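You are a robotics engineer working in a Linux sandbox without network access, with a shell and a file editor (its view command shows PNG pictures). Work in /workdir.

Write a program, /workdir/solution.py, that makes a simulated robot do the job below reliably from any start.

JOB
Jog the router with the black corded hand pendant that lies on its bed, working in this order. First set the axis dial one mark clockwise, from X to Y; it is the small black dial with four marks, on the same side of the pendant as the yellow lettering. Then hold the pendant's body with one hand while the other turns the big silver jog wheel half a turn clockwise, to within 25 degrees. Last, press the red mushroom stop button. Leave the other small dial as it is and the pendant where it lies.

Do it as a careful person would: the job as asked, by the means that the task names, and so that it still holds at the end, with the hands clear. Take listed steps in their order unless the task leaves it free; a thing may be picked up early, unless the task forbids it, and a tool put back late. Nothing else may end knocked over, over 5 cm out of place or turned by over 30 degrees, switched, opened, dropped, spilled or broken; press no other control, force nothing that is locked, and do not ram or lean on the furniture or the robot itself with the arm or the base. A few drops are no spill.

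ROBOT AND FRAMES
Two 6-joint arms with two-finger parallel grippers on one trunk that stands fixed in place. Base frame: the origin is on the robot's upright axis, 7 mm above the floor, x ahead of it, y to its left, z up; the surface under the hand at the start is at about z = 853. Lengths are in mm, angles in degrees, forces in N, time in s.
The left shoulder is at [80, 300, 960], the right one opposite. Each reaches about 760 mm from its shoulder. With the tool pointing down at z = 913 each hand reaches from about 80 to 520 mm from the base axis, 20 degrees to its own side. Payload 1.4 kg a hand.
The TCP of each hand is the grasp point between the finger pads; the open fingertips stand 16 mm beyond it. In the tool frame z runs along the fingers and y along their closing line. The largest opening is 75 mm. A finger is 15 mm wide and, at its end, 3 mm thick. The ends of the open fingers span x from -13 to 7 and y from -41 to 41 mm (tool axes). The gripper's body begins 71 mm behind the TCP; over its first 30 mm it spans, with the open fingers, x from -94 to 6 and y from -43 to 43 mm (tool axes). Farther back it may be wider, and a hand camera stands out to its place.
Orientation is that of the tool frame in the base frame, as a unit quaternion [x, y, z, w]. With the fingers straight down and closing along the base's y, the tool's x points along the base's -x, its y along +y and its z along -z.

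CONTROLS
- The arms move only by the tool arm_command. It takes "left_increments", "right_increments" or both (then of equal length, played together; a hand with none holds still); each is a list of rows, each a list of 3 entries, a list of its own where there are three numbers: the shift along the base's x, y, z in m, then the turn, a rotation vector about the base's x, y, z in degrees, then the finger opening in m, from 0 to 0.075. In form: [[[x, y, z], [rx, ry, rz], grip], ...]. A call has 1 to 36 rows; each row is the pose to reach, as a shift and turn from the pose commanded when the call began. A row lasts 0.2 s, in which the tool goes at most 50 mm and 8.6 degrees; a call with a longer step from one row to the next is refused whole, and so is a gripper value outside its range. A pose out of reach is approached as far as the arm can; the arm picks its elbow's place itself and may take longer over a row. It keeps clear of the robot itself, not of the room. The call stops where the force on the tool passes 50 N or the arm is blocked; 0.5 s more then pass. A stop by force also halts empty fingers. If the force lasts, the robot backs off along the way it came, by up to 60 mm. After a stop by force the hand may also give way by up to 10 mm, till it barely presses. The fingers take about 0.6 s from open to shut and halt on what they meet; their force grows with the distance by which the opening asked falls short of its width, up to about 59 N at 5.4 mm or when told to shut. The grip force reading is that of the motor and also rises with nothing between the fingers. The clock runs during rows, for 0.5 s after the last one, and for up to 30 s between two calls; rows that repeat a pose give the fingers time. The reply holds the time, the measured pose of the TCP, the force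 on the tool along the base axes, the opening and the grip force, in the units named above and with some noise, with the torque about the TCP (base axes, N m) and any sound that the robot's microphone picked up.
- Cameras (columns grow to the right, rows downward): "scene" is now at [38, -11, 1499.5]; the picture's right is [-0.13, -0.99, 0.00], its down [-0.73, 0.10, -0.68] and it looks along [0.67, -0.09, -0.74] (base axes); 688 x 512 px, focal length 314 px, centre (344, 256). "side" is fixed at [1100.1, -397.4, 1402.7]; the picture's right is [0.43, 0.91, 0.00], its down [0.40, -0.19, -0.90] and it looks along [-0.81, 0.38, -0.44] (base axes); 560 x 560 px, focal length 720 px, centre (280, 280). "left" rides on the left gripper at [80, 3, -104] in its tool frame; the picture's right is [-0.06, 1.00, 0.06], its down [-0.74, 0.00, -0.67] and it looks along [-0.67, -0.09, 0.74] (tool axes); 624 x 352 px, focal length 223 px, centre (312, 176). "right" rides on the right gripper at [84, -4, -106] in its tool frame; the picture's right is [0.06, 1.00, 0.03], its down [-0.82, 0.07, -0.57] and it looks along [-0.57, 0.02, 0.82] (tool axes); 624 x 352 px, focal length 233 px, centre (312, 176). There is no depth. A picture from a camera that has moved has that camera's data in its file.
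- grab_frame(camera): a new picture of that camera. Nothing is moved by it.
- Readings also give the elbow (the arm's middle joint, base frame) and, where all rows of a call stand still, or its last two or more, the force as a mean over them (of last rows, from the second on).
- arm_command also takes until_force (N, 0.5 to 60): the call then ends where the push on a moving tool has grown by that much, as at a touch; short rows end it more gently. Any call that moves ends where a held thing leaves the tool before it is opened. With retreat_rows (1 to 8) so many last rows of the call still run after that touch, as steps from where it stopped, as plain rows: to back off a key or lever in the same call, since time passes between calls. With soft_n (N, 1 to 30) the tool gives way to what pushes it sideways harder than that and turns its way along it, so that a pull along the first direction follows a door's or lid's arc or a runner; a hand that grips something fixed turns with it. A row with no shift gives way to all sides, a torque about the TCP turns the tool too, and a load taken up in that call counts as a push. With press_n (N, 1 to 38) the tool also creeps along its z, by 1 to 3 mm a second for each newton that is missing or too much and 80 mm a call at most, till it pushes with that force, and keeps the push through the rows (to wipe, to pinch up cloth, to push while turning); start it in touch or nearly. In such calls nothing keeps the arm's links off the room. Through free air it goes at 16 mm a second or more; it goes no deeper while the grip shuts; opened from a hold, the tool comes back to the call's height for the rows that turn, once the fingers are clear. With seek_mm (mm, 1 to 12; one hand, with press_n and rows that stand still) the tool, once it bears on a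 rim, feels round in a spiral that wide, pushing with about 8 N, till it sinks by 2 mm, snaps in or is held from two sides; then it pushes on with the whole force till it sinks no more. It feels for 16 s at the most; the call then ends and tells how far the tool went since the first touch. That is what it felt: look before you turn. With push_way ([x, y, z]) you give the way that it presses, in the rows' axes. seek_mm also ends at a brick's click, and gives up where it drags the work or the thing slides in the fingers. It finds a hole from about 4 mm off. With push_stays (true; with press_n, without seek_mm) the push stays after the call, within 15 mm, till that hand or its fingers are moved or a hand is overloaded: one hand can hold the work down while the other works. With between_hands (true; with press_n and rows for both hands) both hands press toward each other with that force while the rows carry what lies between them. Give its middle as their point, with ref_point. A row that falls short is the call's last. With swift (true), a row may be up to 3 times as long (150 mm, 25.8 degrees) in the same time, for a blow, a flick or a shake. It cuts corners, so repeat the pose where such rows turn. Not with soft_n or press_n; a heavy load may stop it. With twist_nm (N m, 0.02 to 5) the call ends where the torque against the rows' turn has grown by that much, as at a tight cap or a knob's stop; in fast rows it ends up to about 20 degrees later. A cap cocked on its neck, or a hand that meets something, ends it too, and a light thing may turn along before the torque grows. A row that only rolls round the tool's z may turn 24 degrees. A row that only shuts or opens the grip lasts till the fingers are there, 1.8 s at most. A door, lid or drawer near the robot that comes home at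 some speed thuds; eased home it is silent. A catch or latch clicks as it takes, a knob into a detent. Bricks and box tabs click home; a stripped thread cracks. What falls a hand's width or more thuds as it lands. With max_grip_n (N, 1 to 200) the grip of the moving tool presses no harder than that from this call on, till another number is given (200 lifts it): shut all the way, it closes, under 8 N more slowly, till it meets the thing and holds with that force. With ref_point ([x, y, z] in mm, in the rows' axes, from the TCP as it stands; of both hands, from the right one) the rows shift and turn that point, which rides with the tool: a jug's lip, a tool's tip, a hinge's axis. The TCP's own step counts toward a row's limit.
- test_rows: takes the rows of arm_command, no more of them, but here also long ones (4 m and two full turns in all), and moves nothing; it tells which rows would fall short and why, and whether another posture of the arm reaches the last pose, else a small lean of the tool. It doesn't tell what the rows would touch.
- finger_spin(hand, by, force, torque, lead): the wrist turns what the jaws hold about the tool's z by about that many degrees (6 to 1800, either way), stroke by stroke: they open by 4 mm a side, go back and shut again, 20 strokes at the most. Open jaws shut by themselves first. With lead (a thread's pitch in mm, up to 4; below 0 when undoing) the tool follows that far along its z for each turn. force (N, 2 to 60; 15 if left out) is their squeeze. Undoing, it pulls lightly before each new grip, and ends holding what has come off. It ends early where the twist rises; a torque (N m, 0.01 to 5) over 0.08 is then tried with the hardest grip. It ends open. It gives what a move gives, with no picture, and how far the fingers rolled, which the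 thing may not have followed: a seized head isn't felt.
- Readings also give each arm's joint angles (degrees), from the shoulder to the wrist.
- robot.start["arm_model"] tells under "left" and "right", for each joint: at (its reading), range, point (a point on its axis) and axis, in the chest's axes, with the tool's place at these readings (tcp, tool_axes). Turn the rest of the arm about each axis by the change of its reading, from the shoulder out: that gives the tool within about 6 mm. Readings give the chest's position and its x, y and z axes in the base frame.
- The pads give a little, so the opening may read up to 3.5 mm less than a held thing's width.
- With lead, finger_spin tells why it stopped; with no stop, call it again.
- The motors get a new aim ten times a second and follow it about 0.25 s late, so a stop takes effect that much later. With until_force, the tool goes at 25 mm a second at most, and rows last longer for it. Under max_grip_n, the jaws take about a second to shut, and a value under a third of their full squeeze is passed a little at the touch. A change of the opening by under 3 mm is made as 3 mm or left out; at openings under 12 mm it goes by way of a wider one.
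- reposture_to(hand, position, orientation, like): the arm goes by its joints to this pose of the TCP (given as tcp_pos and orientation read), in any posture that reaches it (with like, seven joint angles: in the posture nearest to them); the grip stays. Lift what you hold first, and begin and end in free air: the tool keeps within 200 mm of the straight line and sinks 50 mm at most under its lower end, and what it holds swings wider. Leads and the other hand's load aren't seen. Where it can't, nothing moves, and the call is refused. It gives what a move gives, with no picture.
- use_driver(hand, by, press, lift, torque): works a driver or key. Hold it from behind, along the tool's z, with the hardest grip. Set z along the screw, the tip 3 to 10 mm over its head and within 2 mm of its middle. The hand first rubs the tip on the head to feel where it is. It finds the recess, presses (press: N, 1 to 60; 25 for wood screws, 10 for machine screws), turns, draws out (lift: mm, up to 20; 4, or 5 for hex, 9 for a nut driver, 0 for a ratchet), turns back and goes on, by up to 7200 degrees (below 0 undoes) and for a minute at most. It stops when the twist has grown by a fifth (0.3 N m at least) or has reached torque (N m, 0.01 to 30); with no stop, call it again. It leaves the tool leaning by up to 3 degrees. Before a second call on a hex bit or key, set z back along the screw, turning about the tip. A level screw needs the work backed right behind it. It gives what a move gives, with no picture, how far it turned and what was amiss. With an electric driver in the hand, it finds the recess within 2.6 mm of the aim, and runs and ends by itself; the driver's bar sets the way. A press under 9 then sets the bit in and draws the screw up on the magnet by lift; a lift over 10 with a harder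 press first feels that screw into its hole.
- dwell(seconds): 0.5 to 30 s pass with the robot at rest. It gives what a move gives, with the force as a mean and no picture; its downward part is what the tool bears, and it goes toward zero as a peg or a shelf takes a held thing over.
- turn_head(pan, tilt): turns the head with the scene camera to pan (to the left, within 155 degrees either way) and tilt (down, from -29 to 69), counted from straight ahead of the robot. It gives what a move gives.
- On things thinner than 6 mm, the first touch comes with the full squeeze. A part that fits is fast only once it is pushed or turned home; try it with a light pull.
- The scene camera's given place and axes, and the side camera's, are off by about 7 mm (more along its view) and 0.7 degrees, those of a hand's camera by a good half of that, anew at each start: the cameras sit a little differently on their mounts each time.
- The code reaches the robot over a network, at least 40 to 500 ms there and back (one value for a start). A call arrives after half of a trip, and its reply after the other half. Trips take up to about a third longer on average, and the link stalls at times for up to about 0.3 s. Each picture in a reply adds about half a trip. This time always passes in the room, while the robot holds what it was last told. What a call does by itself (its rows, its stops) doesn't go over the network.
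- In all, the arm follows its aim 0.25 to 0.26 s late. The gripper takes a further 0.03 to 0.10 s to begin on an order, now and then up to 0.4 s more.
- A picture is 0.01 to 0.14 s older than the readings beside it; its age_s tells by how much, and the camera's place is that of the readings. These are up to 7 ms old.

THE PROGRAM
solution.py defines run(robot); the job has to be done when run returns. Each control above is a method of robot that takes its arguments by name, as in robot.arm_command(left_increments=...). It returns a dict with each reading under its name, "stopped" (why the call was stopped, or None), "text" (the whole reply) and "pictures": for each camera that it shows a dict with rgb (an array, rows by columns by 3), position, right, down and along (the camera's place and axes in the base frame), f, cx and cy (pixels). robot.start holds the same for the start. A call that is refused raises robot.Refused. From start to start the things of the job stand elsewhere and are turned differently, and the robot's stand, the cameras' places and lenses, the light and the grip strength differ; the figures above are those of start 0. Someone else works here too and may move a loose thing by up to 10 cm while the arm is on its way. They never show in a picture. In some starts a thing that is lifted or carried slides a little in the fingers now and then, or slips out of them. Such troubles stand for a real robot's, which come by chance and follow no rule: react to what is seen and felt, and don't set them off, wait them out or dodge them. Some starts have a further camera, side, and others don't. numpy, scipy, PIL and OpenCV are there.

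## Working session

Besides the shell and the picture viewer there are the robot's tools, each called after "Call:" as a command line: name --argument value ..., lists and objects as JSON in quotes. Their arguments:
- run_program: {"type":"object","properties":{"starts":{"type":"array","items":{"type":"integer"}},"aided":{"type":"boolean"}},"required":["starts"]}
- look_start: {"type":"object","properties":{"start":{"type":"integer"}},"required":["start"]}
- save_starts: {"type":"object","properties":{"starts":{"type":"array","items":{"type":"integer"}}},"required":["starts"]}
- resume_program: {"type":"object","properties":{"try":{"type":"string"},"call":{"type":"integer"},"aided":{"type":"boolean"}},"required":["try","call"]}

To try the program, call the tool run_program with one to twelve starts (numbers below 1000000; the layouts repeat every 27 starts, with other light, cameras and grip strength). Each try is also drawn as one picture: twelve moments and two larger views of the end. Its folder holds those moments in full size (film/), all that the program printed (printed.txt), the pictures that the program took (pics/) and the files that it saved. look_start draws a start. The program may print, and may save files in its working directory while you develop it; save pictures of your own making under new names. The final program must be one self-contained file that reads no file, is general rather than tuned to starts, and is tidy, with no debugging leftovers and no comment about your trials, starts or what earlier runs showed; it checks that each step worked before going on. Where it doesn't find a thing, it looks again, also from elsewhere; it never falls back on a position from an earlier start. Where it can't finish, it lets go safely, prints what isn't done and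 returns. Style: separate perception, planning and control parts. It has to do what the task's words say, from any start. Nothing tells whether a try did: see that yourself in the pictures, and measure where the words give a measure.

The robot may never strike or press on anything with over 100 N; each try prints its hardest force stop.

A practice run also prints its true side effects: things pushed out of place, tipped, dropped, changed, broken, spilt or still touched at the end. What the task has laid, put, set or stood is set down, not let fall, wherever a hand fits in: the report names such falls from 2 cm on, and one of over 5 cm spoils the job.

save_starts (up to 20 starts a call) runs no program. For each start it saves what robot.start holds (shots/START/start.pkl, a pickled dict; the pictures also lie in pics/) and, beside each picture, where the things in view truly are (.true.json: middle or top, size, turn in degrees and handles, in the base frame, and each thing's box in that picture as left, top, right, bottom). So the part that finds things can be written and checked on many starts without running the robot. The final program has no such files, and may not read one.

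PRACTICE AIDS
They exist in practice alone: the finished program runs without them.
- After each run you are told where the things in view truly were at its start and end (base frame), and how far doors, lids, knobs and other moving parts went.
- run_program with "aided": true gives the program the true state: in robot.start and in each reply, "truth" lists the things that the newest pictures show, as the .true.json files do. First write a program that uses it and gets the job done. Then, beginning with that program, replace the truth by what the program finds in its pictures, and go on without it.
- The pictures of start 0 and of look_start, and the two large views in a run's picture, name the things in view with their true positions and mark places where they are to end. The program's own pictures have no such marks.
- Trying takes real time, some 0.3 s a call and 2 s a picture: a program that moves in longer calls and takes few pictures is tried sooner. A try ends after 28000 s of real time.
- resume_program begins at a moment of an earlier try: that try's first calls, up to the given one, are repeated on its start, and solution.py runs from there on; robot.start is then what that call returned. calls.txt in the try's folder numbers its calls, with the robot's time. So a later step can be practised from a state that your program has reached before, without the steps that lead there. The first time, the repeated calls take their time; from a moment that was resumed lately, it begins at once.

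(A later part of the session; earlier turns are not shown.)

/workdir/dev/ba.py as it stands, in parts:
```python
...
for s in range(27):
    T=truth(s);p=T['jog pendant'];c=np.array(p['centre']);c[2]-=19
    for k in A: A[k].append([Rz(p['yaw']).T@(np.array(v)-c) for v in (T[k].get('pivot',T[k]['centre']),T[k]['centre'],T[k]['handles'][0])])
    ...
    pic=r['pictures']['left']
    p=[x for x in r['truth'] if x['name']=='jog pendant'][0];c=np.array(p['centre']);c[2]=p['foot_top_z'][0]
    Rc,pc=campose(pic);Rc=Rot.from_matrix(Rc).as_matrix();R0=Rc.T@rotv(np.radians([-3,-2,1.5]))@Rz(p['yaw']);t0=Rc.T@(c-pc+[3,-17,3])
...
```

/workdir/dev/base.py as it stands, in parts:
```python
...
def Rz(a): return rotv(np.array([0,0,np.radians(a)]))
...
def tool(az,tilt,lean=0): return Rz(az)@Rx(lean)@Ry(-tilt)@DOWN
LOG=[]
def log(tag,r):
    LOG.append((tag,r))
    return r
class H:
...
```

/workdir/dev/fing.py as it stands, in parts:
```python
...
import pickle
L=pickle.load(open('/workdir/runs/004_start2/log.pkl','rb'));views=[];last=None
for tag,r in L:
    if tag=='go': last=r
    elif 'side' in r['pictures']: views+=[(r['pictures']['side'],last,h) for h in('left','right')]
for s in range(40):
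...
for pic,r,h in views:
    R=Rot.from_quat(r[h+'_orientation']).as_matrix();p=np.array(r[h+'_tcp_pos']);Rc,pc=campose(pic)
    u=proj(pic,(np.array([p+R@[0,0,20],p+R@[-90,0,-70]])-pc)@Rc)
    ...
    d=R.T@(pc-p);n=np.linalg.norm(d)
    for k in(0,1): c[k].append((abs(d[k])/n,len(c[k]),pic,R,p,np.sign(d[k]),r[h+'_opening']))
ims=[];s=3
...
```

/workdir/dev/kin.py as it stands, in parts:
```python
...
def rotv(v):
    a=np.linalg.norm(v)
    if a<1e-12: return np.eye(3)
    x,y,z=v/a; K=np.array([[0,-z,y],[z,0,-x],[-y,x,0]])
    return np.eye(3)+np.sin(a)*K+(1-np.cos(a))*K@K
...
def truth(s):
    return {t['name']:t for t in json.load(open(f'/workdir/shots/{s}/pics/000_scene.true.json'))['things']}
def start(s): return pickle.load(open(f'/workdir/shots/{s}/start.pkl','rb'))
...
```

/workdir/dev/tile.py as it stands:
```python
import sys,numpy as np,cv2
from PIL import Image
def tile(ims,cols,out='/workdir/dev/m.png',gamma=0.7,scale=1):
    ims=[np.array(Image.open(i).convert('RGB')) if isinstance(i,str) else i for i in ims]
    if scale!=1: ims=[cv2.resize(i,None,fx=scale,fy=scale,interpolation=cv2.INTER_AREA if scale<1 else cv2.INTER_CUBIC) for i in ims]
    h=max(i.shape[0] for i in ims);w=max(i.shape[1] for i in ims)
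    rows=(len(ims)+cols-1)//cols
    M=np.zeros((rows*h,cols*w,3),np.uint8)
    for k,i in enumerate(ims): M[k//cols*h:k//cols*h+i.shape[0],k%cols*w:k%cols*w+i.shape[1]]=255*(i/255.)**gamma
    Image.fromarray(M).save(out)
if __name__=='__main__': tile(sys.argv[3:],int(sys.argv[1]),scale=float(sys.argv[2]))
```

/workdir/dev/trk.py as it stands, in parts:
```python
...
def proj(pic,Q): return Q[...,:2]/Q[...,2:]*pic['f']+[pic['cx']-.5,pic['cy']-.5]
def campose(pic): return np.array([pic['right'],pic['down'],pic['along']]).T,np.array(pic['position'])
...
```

View /workdir/dev/m.png

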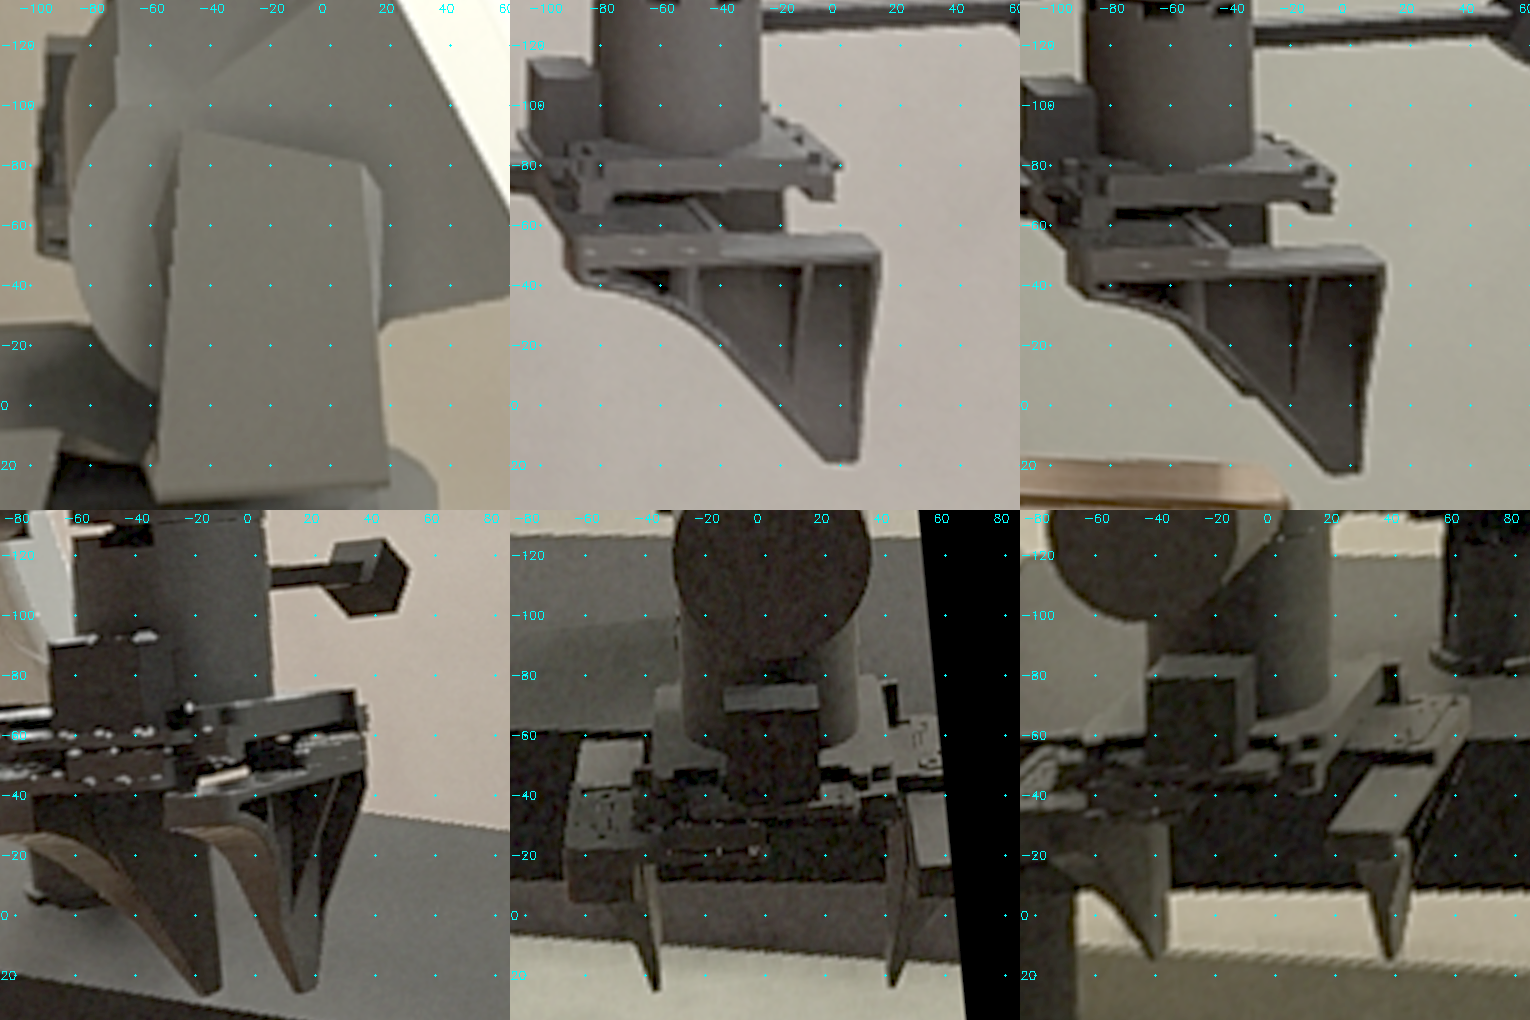

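```bash
cd /workdir/dev && cat > fing2.py <<'E'
from trk import *
from kin import start
from tile import tile
import pickle
ZS=[15,6,-4,-14,-24,-36,-48]
m=np.array([-5.5,0,-37,1., 2.5,4.5,7,11,15,21,27, 6.5,16.])
def edges(m,g):
    out=[]
    for s in(1,-1):
        inner=np.linspace([m[2],m[3],-22],[m[0],m[1],15],16)
        z=np.linspace(15,-47,26);outer=np.c_[6.5+(m[11]-6.5)*(15-z)/63,np.interp(-z,-np.array(ZS),m[4:11]),z]
        tip=np.linspace([6.5,.6,m[12]],[6.5,1.8,m[12]],3)
        for e in(inner,tip,outer):
            e=(e+[0,g/2,0])*[1,s,1];out.append(np.c_[e,s*np.gradient(e,axis=0)])
    E=np.vstack(out);return E[:,:3],E[:,3:]
V=[]
def add(pic,r,h):
    R=Rot.from_quat(r[h+'_orientation']).as_matrix();p=np.array(r[h+'_tcp_pos']);Rc,pc=campose(pic);Rc=Rot.from_matrix(Rc).as_matrix()
    R0=Rc.T@R;t0=Rc.T@(p-pc);M=np.sqrt(cv2.GaussianBlur(pic['rgb'].astype(np.float32),(0,0),.6)[...,0])*0+cv2.GaussianBlur(pic['rgb'].astype(np.float32),(0,0),.6)[...,0]
    V.append([pic,R0,t0,R0,t0,M,r[h+'_opening']])
for s in range(40):
    st=start(s)
    for h in('left','right'): add(st['pictures'][h],st,h)
L=pickle.load(open('/workdir/runs/004_start2/log.pkl','rb'))
for tag,r in L:
    if tag=='go': last=r
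    elif 'left' in r['pictures']: add(r['pictures']['left'],last,'left')
cp=np.array([-v[3].T@v[4] for v in V[:80]]);print('mount',cp.mean(0),cp.std(0),cp.min(0),cp.max(0),'along',np.round([v[3][2] for v in V[:80]],2).min(0),np.round([v[3][2] for v in V[:80]],2).max(0),'f',min(v[0]['f'] for v in V),max(v[0]['f'] for v in V),set(v[0]['rgb'].shape for v in V))
def un(pic,R,t,X,T):
    u=proj(pic,X@R.T+t);d=proj(pic,(X+.01*T)@R.T+t)-u;n=np.stack([d[...,1],-d[...,0]],-1);return u,n/np.linalg.norm(n,axis=-1,keepdims=True)
val=lambda M,u:map_coordinates(M,[u[...,1],u[...,0]],order=1,mode='nearest')
for v in V:
    X,T=edges(m,v[6]);g=np.mgrid[-9:9.1:1,-9:9.1:1,-12:12.1:2].reshape(3,-1).T
    u,n=un(v[0],v[1],v[2]+g[:,None],X,T);sc=np.clip(val(v[5],u+2*n)-val(v[5],u-2*n),-10,40).mean(1);v[2]=v[2]+g[sc.argmax()]
wp=np.array([1/.005]*3+[1/2.5,1/2.5,1/4])*.5
for rad in(5,4,3,3,2,2,2,2):
    Hs=np.eye(len(m))*1;gs=np.zeros(len(m));blk=[];allr=[]
    for v in V:
        pic,R,t,R0,t0,M,g=v;X,T=edges(m,g);u,n=un(pic,R,t,X,T);d=np.arange(-rad-2,rad+2.01,.5)
        w=val(M,u[:,None]+d[:,None]*n[:,None]);r=w[:,5:-1]-w[:,1:-5];dd=d[3:-3];j=1+r[:,1:-1].argmax(1);I=np.arange(len(u))
        l,c,h=r[I,j-1],r[I,j],r[I,j+1];off=dd[j]+.5*np.clip(.5*(l-h)/np.minimum(l-2*c+h,-1e-3),-1,1);u=u+off[:,None]*n
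        f=lambda m,R,t:((proj(pic,edges(m,g)[0]@R.T+t)-u)*n).sum(1)
        r=f(m,R,t);w=(c>8)/(1+(r/(.25*rad))**2);allr.append(np.median(abs(r)))
        Jm=np.array([(f(m+e,R,t)-r)/.01 for e in np.eye(len(m))*.01]).T
        Jp=np.array([(f(m,rotv(e[:3])@R,rotv(e[:3])@t+e[3:])-r)/1e-4 for e in np.eye(6)*1e-4]).T
        App=(Jp.T*w)@Jp+np.diag(wp**2);gp=(Jp.T*w)@r+wp**2*np.r_[Rot.from_matrix(R@R0.T).as_rotvec(),t-R@R0.T@t0];Apm=(Jp.T*w)@Jm;Ai=np.linalg.inv(App)
        Hs+=(Jm.T*w)@Jm-Apm.T@Ai@Apm;gs+=(Jm.T*w)@r-Apm.T@Ai@gp;blk.append((Ai,gp,Apm))
    dm=-np.linalg.solve(Hs,gs);m=m+dm
    for v,(Ai,gp,Apm) in zip(V,blk):
        d=-Ai@(gp+Apm@dm);v[1]=rotv(d[:3])@v[1];v[2]=rotv(d[:3])@v[2]+d[3:]
print(m.round(2),np.round(allr,2))
D=np.array([np.r_[Rot.from_matrix(v[1]@v[3].T).as_rotvec(degrees=True),(v[1]-v[3])@[0,0,16]+v[2]-v[4]] for v in V]);print(np.median(D[:80],0),D[:80].mean(0),D[:80].std(0));print(D[[4]+list(range(80,87))].round(2))
ims=[]
for v in [V[i] for i in(0,1,6,8,84,85)]:
    pic,R,t=v[:3];s=2;o=proj(pic,R@[0,0,-20]+t)-[130,70];im=cv2.warpAffine(pic['rgb'],np.array([[s,0,-s*o[0]],[0,s,-s*o[1]]]),(520,280),flags=cv2.INTER_CUBIC)
    for q in proj(pic,edges(m,v[6])[0]@R.T+t): cv2.circle(im,tuple(np.round((q-o)*s).astype(int).tolist()),1,(0,255,0),-1)
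    ims.append(im)
tile(ims,3)
E
time python3 fing2.py
```

```text
mount [  83.19971657   -1.70914494 -106.53181437] [2.90803814 9.26087121 1.90170101] [  76.99449668  -16.24268133 -110.17314985] [  88.87817831   14.4585311  -103.        ] along [-0.68 -0.14  0.74] [-0.55  0.14  0.84] f 204.0 256.3 {(352, 624, 3)}
[ -4.95  -0.18 -36.74   1.05   1.86   3.87   5.49   7.47  11.7   16.69
  21.7    6.66  13.45] [0.14 0.14 0.11 0.11 0.16 0.14 0.2  0.18 0.31 0.12 0.11 0.1  0.14 0.17
 0.17 0.17 0.1  0.1  0.3  0.19 0.14 0.12 0.19 0.07 0.58 0.11 0.22 0.14
 0.19 0.15 0.23 0.08 0.17 0.09 0.11 0.12 0.14 0.09 0.29 0.16 0.15 0.18
 0.28 0.11 0.18 0.09 0.16 0.16 0.16 0.17 0.14 0.11 0.17 0.23 0.18 0.14
 0.09 0.13 0.17 0.15 0.13 0.12 0.23 0.08 0.16 0.1  0.13 0.2  0.24 0.15
 0.11 0.09 0.18 0.26 0.18 0.21 0.25 0.08 0.15 0.1  0.12 0.13 0.18 0.2
 0.14 0.46 0.13]
[ 0.01084456 -0.05489334 -0.00947616 -1.55951174 -0.80302288  0.77759839] [ 0.01351194 -0.05203702  0.01095891 -1.61596996 -0.45710397  0.14090747] [0.1789602  0.15315596 0.24703482 2.53649001 3.0107159  4.94104053]
[[ 2.000e-02 -2.300e-01  3.000e-01 -4.720e+00 -3.180e+00  5.100e+00]
 [-5.000e-02 -1.300e-01  1.900e-01 -4.910e+00 -2.400e+00  4.310e+00]
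 [-8.000e-02 -1.200e-01  2.300e-01 -5.060e+00 -2.880e+00  4.580e+00]
 [ 3.000e-02 -2.700e-01  2.100e-01 -5.000e+00 -2.930e+00  4.720e+00]
 [ 2.200e-01 -9.000e-02 -0.000e+00 -4.650e+00 -3.290e+00  3.650e+00]
 [ 4.000e-02 -7.000e-02  1.000e-02 -4.860e+00 -3.040e+00  3.900e+00]
 [-6.000e-02 -3.300e-01  2.500e-01 -4.770e+00 -1.440e+00  1.031e+01]
 [ 1.000e-02 -6.000e-02  1.700e-01 -4.780e+00 -2.750e+00  4.450e+00]]
real	0m7.944s
user	0m7.749s
sys	0m0.392s
```

View /workdir/dev/m.png

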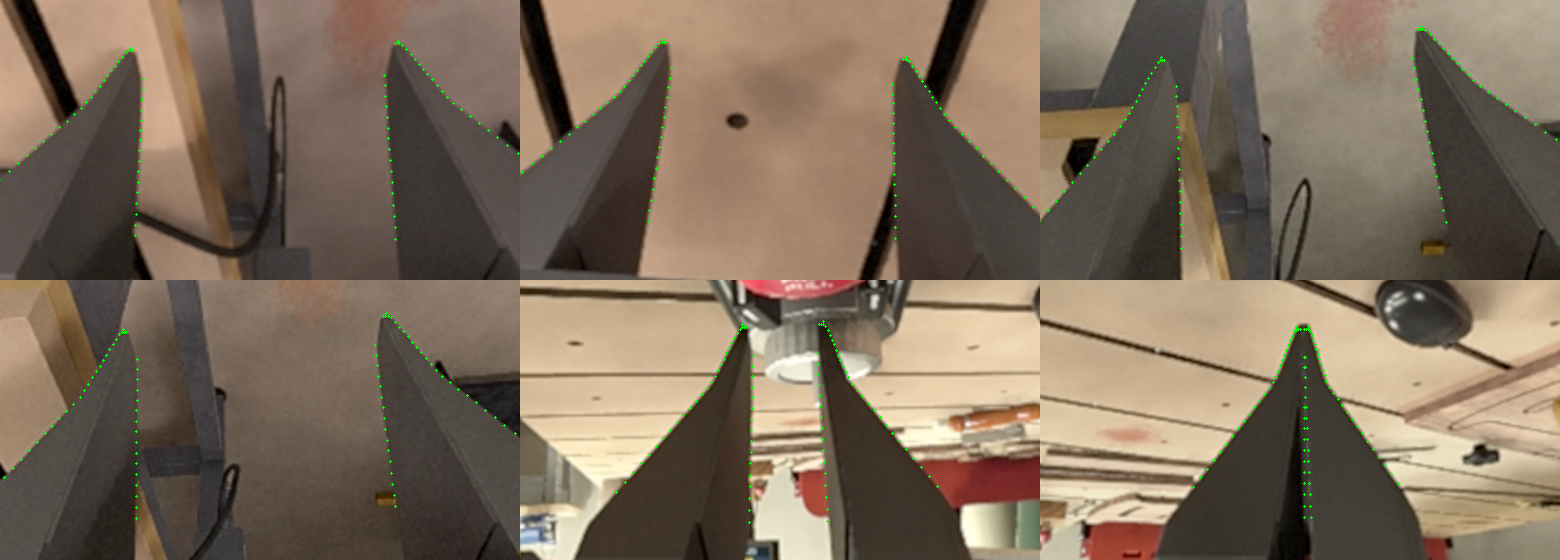

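```bash
cd /workdir/dev && cat > top.py <<'E'
from trk import *
from kin import start,truth
from tile import tile
ims=[]
for s in range(27):
    pic=start(s)['pictures']['scene'];p=truth(s)['jog pendant'];z=p['foot_top_z'][0]
    Y,X=np.meshgrid(np.linspace(350,-350,250),np.linspace(900,300,214))
    Rc,pc=campose(pic);u=proj(pic,(np.stack([X,Y,0*X+z+15],-1)-pc)@Rc).astype(np.float32)
    im=cv2.remap(pic['rgb'],u[...,0],u[...,1],cv2.INTER_CUBIC);cv2.putText(im,str(s),(5,205),0,.6,(0,255,0),2);ims.append(im)
tile(ims,7,gamma=.9)
E
python3 top.py
```

```text
(no output)
```

View /workdir/dev/m.png

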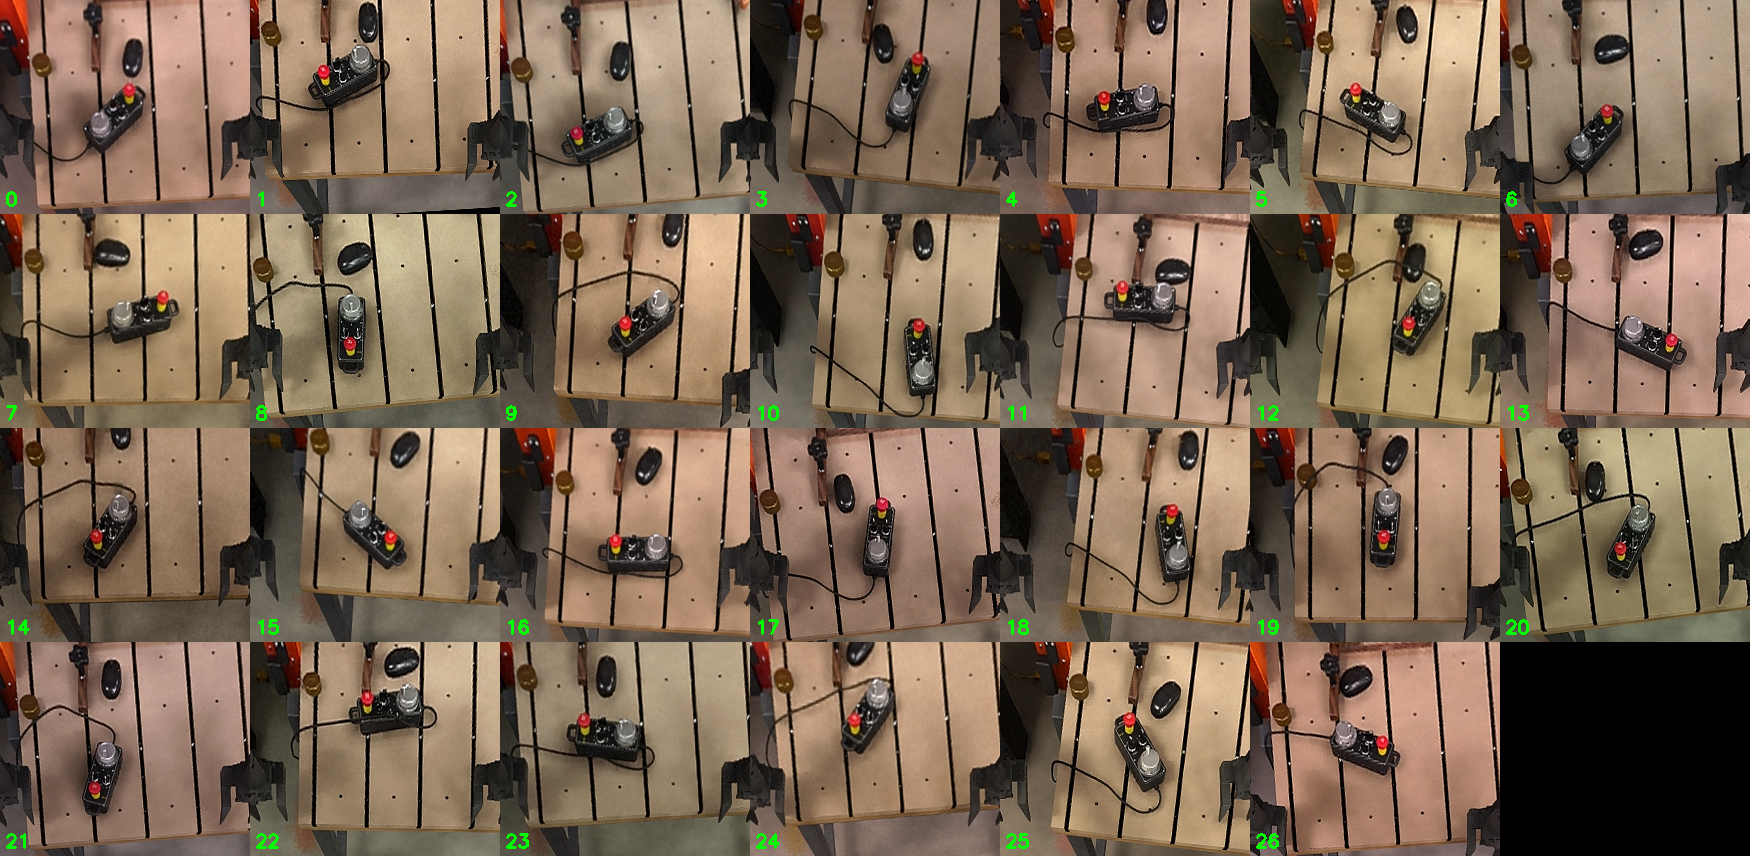

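```bash
cd /workdir && cat dev/base.py > solution.py; cat >> solution.py <<'E'
def run(robot):
    T={t['name']:t for t in robot.start['truth']}
    p=T['jog pendant'];c=np.array(p['centre']);c[2]=p['foot_top_z'][0];yaw=p['yaw']
    log('start',robot.start)
    for side,by in (('left',300),('right',-300)):
        A=H(robot,side);home=(A.p.copy()+[0,0,90],A.R.copy())
        d=c[:2]-[60,by];az=np.degrees(np.arctan2(d[1],d[0]));r=min(np.linalg.norm(d),680)
        tilt=(r-430)/4.2
        q=np.r_[[60,by]+d/np.linalg.norm(d)*r,c[2]+115]
        def go(*a,pic=False,**k):
            r=A.go(*a,**k);r['cmd']=(side,A.p.copy(),A.R.copy())
            if pic: log('pic',robot.grab_frame(camera=side))
        go(*home);go(q+[0,0,30],tool(az,tilt),pic=True)
        go(q,tool(az,tilt),pic=True);go(q,tool(az,tilt),hold=8)
        for v in ([0,2,0],[0,4,0],[0,6,0],[0,8,0],[0,20,0],[0,18,0],[0,16,0],[0,14,0],[0,12,0],[0,0,0],[0,-20,0],[0,0,0],[-2,0,0],[-4,0,0],[-6,0,0],[-20,0,0],[0,0,0],[0,0,2],[0,0,4],[0,0,6],[0,0,8],[0,0,20],[0,0,18],[0,0,16],[0,0,14],[0,0,12],[0,0,10],[0,0,0]):
            print(v,end=' ');go(q+Rz(az)@v,tool(az,tilt),hold=1,pic=np.abs(v).max() in(0,20))
        for a in (15,0,-15,0):
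            print(a,end=' ');go(q,tool(az+a,tilt),pic=True,ang=4)
        go(q+Rz(az)@[-80,0,0],tool(az,tilt),pic=True)
        go(q+Rz(az)@[-120,0,-45],tool(az,tilt),pic=True)
        go(q+Rz(az)@[-120,0,20],tool(az,tilt))
        go(*home)
    pickle.dump(LOG,open('log.pkl','wb'))
E
```

```text
(no output)
```

Call:
run_program --starts '[4,11,14]' --aided true

```text
start 4: the program ran to its end; ended at 106 s after 112 calls; force stops 0; side effects: none; picture: runs/005_start4/film.png
truly, at the start (base frame, mm): axis selector dial middle [557.0, 26.0, 912.0], turned to -15.0 degrees (shut -45.0, open 45.0); jog pendant middle [575.0, 20.0, 882.0], turned 10.0 degrees; jog wheel middle [584.0, -34.0, 912.0], turned to 0.0 degrees (shut 0.0, open 360.0); emergency stop button middle [566.0, 72.0, 920.0], slid to 0.0 (shut 0.0, open 4.0); pendant cord middle [596.0, 135.0, 818.0]; step selector dial middle [590.0, 32.0, 912.0], turned to 0.0 degrees (shut -35.0, open 35.0); brass setting block middle [775.0, 188.0, 873.0], turned -91.0 degrees
truly, at the end (base frame, mm): axis selector dial middle [557.0, 26.0, 912.0], turned to -15.0 degrees (shut -45.0, open 45.0); jog pendant middle [575.0, 20.0, 882.0], turned 10.0 degrees; jog wheel middle [584.0, -34.0, 912.0], turned to 0.0 degrees (shut 0.0, open 360.0); emergency stop button middle [566.0, 72.0, 920.0], slid to 0.0 (shut 0.0, open 4.0); pendant cord middle [596.0, 135.0, 818.0]; step selector dial middle [590.0, 32.0, 912.0], turned to 0.0 degrees (shut -35.0, open 35.0); brass setting block middle [775.0, 188.0, 873.0], turned -91.0 degrees
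truly, parts that move: axis selector dial turns from -45 (shut) to 45 (open) degrees: -15 at the start, -15 to -15 on the way, -15 at the end; jog wheel turns from 0 (shut) to 360 (open) degrees: 0 at the start, 0 to 0 on the way, 0 at the end; emergency stop button slides from 0 (shut) to 4 (open) mm: 0 at the start, 0 to 0 on the way, 0 at the end; step selector dial turns from -35 (shut) to 35 (open) degrees: 0 at the start, 0 to 0 on the way, 0 at the end; wooden clamp knob turns from -180 (shut) to 1800 (open) degrees: -128 at the start, -128 to -128 on the way, -128 at the end; wooden clamp arm turns from 0 (shut) to 80 (open) degrees: 0 at the start, 0 to 0 on the way, 0 at the end; spindle head slides from -70 (shut) to 75 (open) mm: -0 at the start, -0 to -0 on the way, -0 at the end; brush skirt slides from 0 (shut) to 30 (open) mm: -0 at the start, -0 to -0 on the way, -0 at the end
] F [-8.1, -4.3, -2.6] [0.07, -0.05, 0.04] q [30.1, 48.5, 0.0, 39.7, 52.7, 89.9, 1.2] 74.9 None [] 0.8
[0, 0, 20] right t 84.1 err [-15.8 -28.5   2.3] [-0.6  2.7 -2.5] F [-6.5, -4.8, -3.2] [0.08, -0.07, -0.01] q [30.1, 50.1, 0.0, 34.0, 56.6, 89.9, 1.2] 74.9 None [] 0.7
[0, 0, 18] right t 85.2 err [-16.5 -29.   -0.3] [-1.   3.3 -2.6] F [2.3, 1.2, 3.2] [-0.01, 0.03, 0.03] q [30.1, 50.2, 0.0, 34.6, 56.5, 89.9, 1.2] 74.9 None [] 0.7
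[0, 0, 16] right t 86.2 err [-16.7 -29.1  -1.1] [-1.1  3.4 -2.6] F [3.2, 2.1, 2.6] [-0.01, 0.09, 0.04] q [30.1, 50.3, 0.0, 35.1, 56.3, 89.9, 1.2] 74.9 None [] 0.7
[0, 0, 14] right t 87.2 err [-17.2 -29.5  -6.9] [-1.5  4.2 -2.7] F [3.3, 2.4, 1.8] [-0.03, 0.06, 0.07] q [30.1, 50.4, 0.0, 36.4, 55.6, 89.9, 1.2] 74.9 None [] 0.6
[0, 0, 12] right t 88.2 err [-16.7 -29.5  -8.8] [-1.7  4.3 -2.6] F [5.2, 3.5, 1.7] [-0.02, 0.05, -0.02] q [30.1, 50.4, 0.0, 37.1, 55.0, 89.9, 1.2] 74.9 None [] 0.7
[0, 0, 10] right t 89.3 err [-17.2 -29.6 -12.2] [-1.8  4.6 -2.5] F [-2.1, -0.6, -1.3] [0.01, -0.02, -0.01] q [30.1, 50.2, 0.0, 38.7, 54.1, 89.9, 1.2] 74.9 None [] 0.7
[0, 0, 0] right t 90.3 err [-17.6 -30.1 -11.4] [-1.7  4.5 -2.6] F [7.9, 3.7, 1.8] [-0.04, 0.06, -0.01] q [30.1, 48.8, 0.0, 43.4, 50.7, 89.9, 1.2] 74.9 None [] 0.6
15 right t 92.3 err [-16.6 -26.5   4.5] [-1.2  2.3 -3. ] F [-8.1, -3.2, -2.6] [0.0, -0.06, -0.03] q [28.4, 49.2, 0.0, 39.8, 52.7, 79.7, -11.5] 74.9 None [] 1.2
0 right t 94.3 err [-15.7 -29.4  -9.8] [-1.4  4.4 -2.6] F [6.3, 3.3, 1.7] [-0.02, 0.04, 0.03] q [30.0, 49.0, 0.0, 42.7, 50.7, 89.7, 1.2] 74.9 None [] 1.1
-15 right t 96.2 err [-14.7 -30.1  -0.6] [ 0.1  3.3 -2.6] F [2.2, 0.2, 1.3] [0.02, 0.01, 0.05] q [32.0, 49.5, 0.0, 40.1, 52.7, 100.3, 14.6] 74.9 None [] 1.3
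0 right t 98.2 err [-17.4 -28.8 -10.6] [-1.6  4.4 -2.8] F [7.5, 4.5, 2.8] [-0.05, 0.01, -0.04] q [30.2, 48.6, 0.0, 43.6, 50.3, 90.1, 1.6] 74.9 None [] 1.2
right t 100.0 err [-16.7 -26.6  -7.3] [-1.4  4.3 -2.9] F [5.1, 2.8, 0.7] [-0.04, 0.04, -0.03] q [30.2, 25.6, 0.0, 80.4, 36.3, 90.0, 1.5] 74.9 None [] 1.1
right t 101.5 err [-16.1 -26.7  -6.5] [-1.3  4.1 -3. ] F [3.7, 4.5, 0.7] [-0.03, 0.03, -0.03] q [30.0, 18.4, 0.0, 100.8, 23.0, 89.9, 1.4] 74.9 None [] 0.9
right t 103.1 err [-17.7 -28.4 -10. ] [-1.4  4.  -2.9] F [0.1, 0.5, -2.6] [0.03, -0.04, -0.04] q [29.8, 15.8, 0.0, 90.0, 36.3, 89.8, 1.2] 74.9 None [] 1.0
right t 105.7 err [-17.5 -25.7  -1.7] [-1.   3.  -2.6] F [-4.7, 1.4, -2.5] [0.04, -0.05, -0.02] q [-4.2, 23.3, 0.0, 78.4, 80.9, 91.4, -1.5] 74.9 None [] 1.8

start 11: the program ran to its end; ended at 120 s after 112 calls; force stops 0; side effects: none; picture: runs/005_start11/film.png
truly, at the start (base frame, mm): axis selector dial middle [635.0, -40.0, 906.0], turned to -15.0 degrees (shut -45.0, open 45.0); jog pendant middle [651.0, -50.0, 876.0], turned -3.0 degrees; jog wheel middle [649.0, -105.0, 905.0], turned to -0.0 degrees (shut 0.0, open 360.0); emergency stop button middle [654.0, 3.0, 914.0], slid to 0.0 (shut 0.0, open 4.0); pendant cord middle [641.0, 67.0, 814.0]; secondary mouse button middle [741.0, -170.0, 878.0], slid to -0.0 (shut 0.0, open 2.0); step selector dial middle [668.0, -42.0, 906.0], turned to 0.0 degrees (shut -35.0, open 35.0); scroll wheel middle [753.0, -169.0, 878.0], turned to 0.0 degrees (shut 0.0, open 360.0); computer mouse middle [751.0, -142.0, 874.0], turned -85.0 degrees; primary mouse button middle [766.0, -168.0, 878.0], slid to -0.0 (shut 0.0, open 2.0); brass setting block middle [765.0, 111.0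, 866.0], turned -96.0 degrees
truly, at the end (base frame, mm): axis selector dial middle [635.0, -40.0, 906.0], turned to -15.0 degrees (shut -45.0, open 45.0); jog pendant middle [651.0, -50.0, 876.0], turned -3.0 degrees; jog wheel middle [649.0, -105.0, 905.0], turned to -0.0 degrees (shut 0.0, open 360.0); emergency stop button middle [654.0, 3.0, 914.0], slid to 0.0 (shut 0.0, open 4.0); pendant cord middle [641.0, 67.0, 814.0]; secondary mouse button middle [741.0, -170.0, 878.0], slid to -0.0 (shut 0.0, open 2.0); step selector dial middle [668.0, -42.0, 906.0], turned to 0.0 degrees (shut -35.0, open 35.0); scroll wheel middle [753.0, -169.0, 878.0], turned to 0.0 degrees (shut 0.0, open 360.0); computer mouse middle [751.0, -142.0, 874.0], turned -85.0 degrees; primary mouse button middle [766.0, -168.0, 878.0], slid to -0.0 (shut 0.0, open 2.0); brass setting block middle [765.0, 111.0, 866.0], turned -96.0 degrees
truly, parts that move: axis selector dial turns from -45 (shut) to 45 (open) degrees: -15 at the start, -15 to -15 on the way, -15 at the end; jog wheel turns from 0 (shut) to 360 (open) degrees: -0 at the start, -0 to -0 on the way, -0 at the end; emergency stop button slides from 0 (shut) to 4 (open) mm: 0 at the start, 0 to 0 on the way, 0 at the end; secondary mouse button slides from 0 (shut) to 2 (open) mm: -0 at the start, -0 to -0 on the way, -0 at the end; step selector dial turns from -35 (shut) to 35 (open) degrees: 0 at the start, 0 to 0 on the way, 0 at the end; scroll wheel turns from 0 (shut) to 360 (open) degrees: 0 at the start, 0 to 0 on the way, 0 at the end; primary mouse button slides from 0 (shut) to 2 (open) mm: -0 at the start, -0 to -0 on the way, -0 at the end; wooden clamp knob turns from -180 (shut) to 1800 (open) degrees: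 -128 at the start, -128 to -128 on the way, -128 at the end
r [ 0.7 -0.7  5.5] [ 0.2 -0.6  0. ] F [-8.3, -3.9, -2.7] [0.03, -0.04, 0.07] q [22.8, 55.9, 0.0, 33.4, 39.6, 89.8, -0.2] 75.0 None [] 0.7
[0, 0, 20] right t 96.0 err [ 1.  -0.2  9.1] [ 0.3 -0.8  0.2] F [0.1, -0.2, 1.5] [-0.01, -0.02, 0.04] q [22.9, 59.6, 0.0, 22.8, 46.3, 89.8, -0.2] 75.0 None [] 0.7
[0, 0, 18] right t 97.4 err [0.9 0.  8.9] [ 0.2 -0.7  0.2] F [-0.1, -1.3, 0.7] [-0.02, 0.02, 0.01] q [22.9, 59.6, 0.0, 23.2, 46.1, 89.8, -0.2] 75.0 None [] 0.7
[0, 0, 16] right t 98.5 err [ 1.  -0.9 -3.2] [-0.2  0.4  0.1] F [3.2, 1.2, 0.5] [0.0, -0.02, 0.0] q [22.8, 58.8, 0.0, 27.4, 43.8, 89.8, -0.2] 75.0 None [] 0.7
[0, 0, 14] right t 99.6 err [ 0.6 -0.7 -5.1] [-0.3  0.6  0.2] F [4.9, 2.1, 1.8] [-0.02, 0.02, 0.02] q [22.8, 58.7, 0.0, 28.4, 43.2, 89.8, -0.2] 75.0 None [] 0.8
[0, 0, 12] right t 100.7 err [ 0.  -0.2 -8.3] [-0.5  0.9  0.2] F [6.4, 1.4, 0.0] [-0.02, 0.04, 0.01] q [22.9, 58.5, 0.0, 29.6, 42.5, 89.8, -0.2] 75.0 None [] 0.6
[0, 0, 10] right t 101.8 err [ 0.7 -0.3 -7.3] [-0.5  0.8  0.1] F [6.5, 2.4, 1.7] [-0.02, 0.04, 0.07] q [22.9, 58.4, 0.0, 30.1, 42.1, 89.8, -0.2] 75.0 None [] 0.7
[0, 0, 0] right t 102.9 err [  0.2  -0.6 -11.7] [-0.6  1.2  0.3] F [8.0, 2.6, 1.6] [-0.03, 0.05, 0.02] q [22.8, 56.9, 0.0, 36.1, 37.9, 89.8, -0.2] 75.0 None [] 0.7
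15 right t 105.1 err [-0.2  1.   8.9] [ 0.2 -1.  -0.4] F [-3.3, -1.4, -0.8] [0.0, -0.05, -0.06] q [20.4, 57.4, 0.0, 31.7, 40.8, 77.1, -11.1] 75.0 None [] 1.3
0 right t 107.3 err [ 0.  -1.4 -9.6] [-0.3  0.8  0.6] F [4.6, 1.3, 0.6] [0.04, 0.03, 0.06] q [22.7, 56.0, 0.0, 37.6, 36.9, 89.3, -0.4] 75.0 None [] 1.4
-15 right t 109.5 err [ 1.2 -0.5  7. ] [ 0.2 -0.8  0.3] F [-0.2, -1.4, 0.3] [0.02, 0.04, 0.07] q [25.5, 58.1, 0.0, 30.7, 41.4, 103.2, 11.2] 75.0 None [] 1.4
0 right t 111.7 err [ -0.3   0.3 -10.7] [-0.3  0.9 -0.3] F [-1.8, -0.3, -3.0] [0.02, -0.02, -0.06] q [23.0, 56.0, 0.0, 37.8, 36.7, 90.2, 0.3] 75.0 None [] 1.3
right t 113.7 err [ 0.5 -0.1 -5.8] [-0.2  0.7 -0.3] F [7.7, 3.9, 1.1] [-0.03, 0.09, -0.05] q [22.9, 31.2, 0.0, 79.5, 19.6, 90.2, 0.2] 75.0 None [] 1.2
right t 115.5 err [ 0.1  0.3 -4.4] [-0.3  0.7 -0.2] F [4.4, 2.5, 0.8] [-0.02, 0.02, -0.05] q [23.0, 24.8, 0.0, 99.4, 6.0, 90.2, 0.2] 75.0 None [] 1.1
right t 117.3 err [-2.7 -1.6 -5.9] [-0.2  0.7 -0.1] F [-3.3, -1.1, -2.9] [0.07, -0.1, -0.05] q [22.9, 20.7, 0.0, 90.3, 19.3, 90.1, 0.1] 75.0 None [] 1.0
right t 120.0 err [-3.3  1.8  1.3] [ 0.3 -0.1 -0.3] F [-9.0, 0.5, -2.8] [0.02, -0.03, -0.1] q [0.1, 23.4, 0.0, 77.2, 79.3, 90.3, 0.1] 75.0 None [] 1.8

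start 14: the program ran to its end; ended at 107 s after 112 calls; force stops 0; side effects: none; picture: runs/005_start14/film.png
truly, at the start (base frame, mm): axis selector dial middle [567.0, 32.0, 908.0], turned to -15.0 degrees (shut -45.0, open 45.0); jog pendant middle [583.0, 41.0, 878.0], turned 56.0 degrees; jog wheel middle [629.0, 11.0, 908.0], turned to -0.0 degrees (shut 0.0, open 360.0); emergency stop button middle [539.0, 71.0, 917.0], slid to 0.0 (shut 0.0, open 4.0); step selector dial middle [585.0, 60.0, 908.0], turned to -0.0 degrees (shut -35.0, open 35.0); pendant cord middle [713.0, 219.0, 800.0]; brass setting block middle [819.0, 249.0, 868.0], turned -89.0 degrees
truly, at the end (base frame, mm): axis selector dial middle [567.0, 32.0, 908.0], turned to -15.0 degrees (shut -45.0, open 45.0); jog pendant middle [583.0, 41.0, 878.0], turned 56.0 degrees; jog wheel middle [629.0, 11.0, 908.0], turned to -0.0 degrees (shut 0.0, open 360.0); emergency stop button middle [539.0, 71.0, 917.0], slid to 0.0 (shut 0.0, open 4.0); step selector dial middle [585.0, 60.0, 908.0], turned to -0.0 degrees (shut -35.0, open 35.0); pendant cord middle [713.0, 219.0, 800.0]
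truly, parts that move: axis selector dial turns from -45 (shut) to 45 (open) degrees: -15 at the start, -15 to -15 on the way, -15 at the end; jog wheel turns from 0 (shut) to 360 (open) degrees: -0 at the start, -0 to -0 on the way, -0 at the end; emergency stop button slides from 0 (shut) to 4 (open) mm: 0 at the start, 0 to 0 on the way, 0 at the end; step selector dial turns from -35 (shut) to 35 (open) degrees: -0 at the start, -0 to -0 on the way, -0 at the end; wooden clamp knob turns from -180 (shut) to 1800 (open) degrees: -128 at the start, -128 to -128 on the way, -128 at the end; wooden clamp arm turns from 0 (shut) to 80 (open) degrees: 0 at the start, 0 to 0 on the way, 0 at the end; spindle head slides from -70 (shut) to 75 (open) mm: -0 at the start, -0 to -0 on the way, -0 at the end; brush skirt slides from 0 (shut) to 30 (open) mm: -0 at the start, -0 to -0 on the way, -0 at the end
.7 -8.1  3.7] [ 0.2  0.2 -0.4] F [-6.8, -4.7, -2.3] [0.02, -0.05, 0.03] q [32.6, 52.7, 0.0, 36.4, 44.7, 89.7, 0.2] 75.1 None [] 0.8
[0, 0, 20] right t 84.8 err [-4.1 -8.4  4.7] [ 0.2  0.2 -0.4] F [-5.8, -4.1, -1.5] [0.03, -0.03, 0.01] q [32.6, 54.9, 0.0, 29.2, 49.7, 89.7, 0.2] 75.1 None [] 0.7
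[0, 0, 18] right t 86.0 err [-4.2 -8.4  4.5] [ 0.2  0.3 -0.4] F [0.8, -1.2, 1.7] [0.01, -0.01, 0.04] q [32.6, 54.6, 0.0, 30.1, 49.2, 89.7, 0.2] 75.1 None [] 0.7
[0, 0, 16] right t 87.0 err [-3.8 -8.2  5.5] [ 0.1  0.4 -0.4] F [-1.1, -1.6, 0.6] [-0.02, 0.01, 0.05] q [32.6, 54.8, 0.0, 30.0, 49.2, 89.7, 0.2] 75.1 None [] 0.7
[0, 0, 14] right t 88.0 err [-3.5 -8.   0.9] [-0.   0.7 -0.4] F [2.2, 1.2, 1.6] [-0.01, 0.04, 0.05] q [32.6, 54.5, 0.0, 32.0, 47.8, 89.7, 0.2] 75.1 None [] 0.6
[0, 0, 12] right t 89.0 err [-3.9 -7.8 -2.4] [-0.2  1.  -0.5] F [4.5, 1.2, 1.4] [-0.03, 0.05, 0.01] q [32.6, 54.4, 0.0, 33.2, 47.1, 89.7, 0.2] 75.1 None [] 0.8
[0, 0, 10] right t 90.1 err [-4.6 -8.1 -7.3] [-0.6  1.5 -0.5] F [-0.9, -0.9, -1.4] [-0.03, -0.01, 0.03] q [32.6, 54.3, 0.0, 34.7, 46.3, 89.7, 0.2] 75.1 None [] 0.6
[0, 0, 0] right t 91.1 err [-4.6 -7.2 -9.2] [-0.7  1.6 -0.4] F [12.7, 7.9, 4.1] [-0.05, 0.05, 0.05] q [32.7, 53.5, 0.0, 38.8, 43.2, 89.7, 0.2] 75.1 None [] 0.6
15 right t 93.0 err [-5.2 -6.8  1. ] [-0.4  0.4 -1. ] F [-7.0, -3.5, -2.2] [0.02, -0.02, -0.06] q [30.5, 54.4, 0.0, 35.2, 45.9, 78.1, -11.8] 75.1 None [] 1.1
0 right t 95.0 err [-3.7 -7.4 -9.2] [-0.8  1.7 -0.2] F [-0.9, 0.0, -0.9] [0.02, -0.04, 0.04] q [32.6, 53.9, 0.0, 38.2, 43.4, 89.6, 0.0] 75.1 None [] 1.1
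-15 right t 97.0 err [-2.4 -8.   4.4] [ 0.3  0.4 -0.3] F [-11.8, -8.7, -4.7] [0.04, -0.09, 0.06] q [34.9, 55.3, 0.0, 32.9, 47.1, 101.9, 12.4] 75.1 None [] 1.4
0 right t 98.9 err [ -5.   -5.9 -11.9] [-1.   1.8 -0.7] F [4.5, 3.4, 0.1] [-0.03, 0.01, -0.03] q [32.9, 54.0, 0.0, 38.3, 43.4, 90.3, 0.5] 75.1 None [] 1.4
right t 100.7 err [-2.8 -5.  -7.3] [-0.7  1.4 -0.8] F [5.0, 3.9, 0.6] [-0.02, 0.05, -0.04] q [32.9, 29.5, 0.0, 79.0, 26.7, 90.3, 0.5] 75.1 None [] 1.1
right t 102.3 err [-4.4 -5.3 -6.6] [-0.8  1.4 -0.7] F [3.0, 4.2, -0.2] [-0.05, 0.07, -0.03] q [32.9, 22.5, 0.0, 99.7, 13.1, 90.3, 0.5] 75.1 None [] 0.9
right t 103.8 err [ -7.9  -7.  -11. ] [-0.7  1.5 -0.5] F [-0.2, -0.8, -1.4] [0.04, -0.04, -0.02] q [33.0, 19.0, 0.0, 90.4, 26.1, 90.3, 0.4] 75.1 None [] 1.0
right t 106.7 err [-4.8 -4.9 -1.5] [ 0.1  0.2 -0.7] F [-3.3, 0.3, -1.2] [0.05, 0.01, -0.07] q [-1.1, 23.5, 0.0, 77.8, 79.1, 90.2, -0.4] 75.1 None [] 1.9
```

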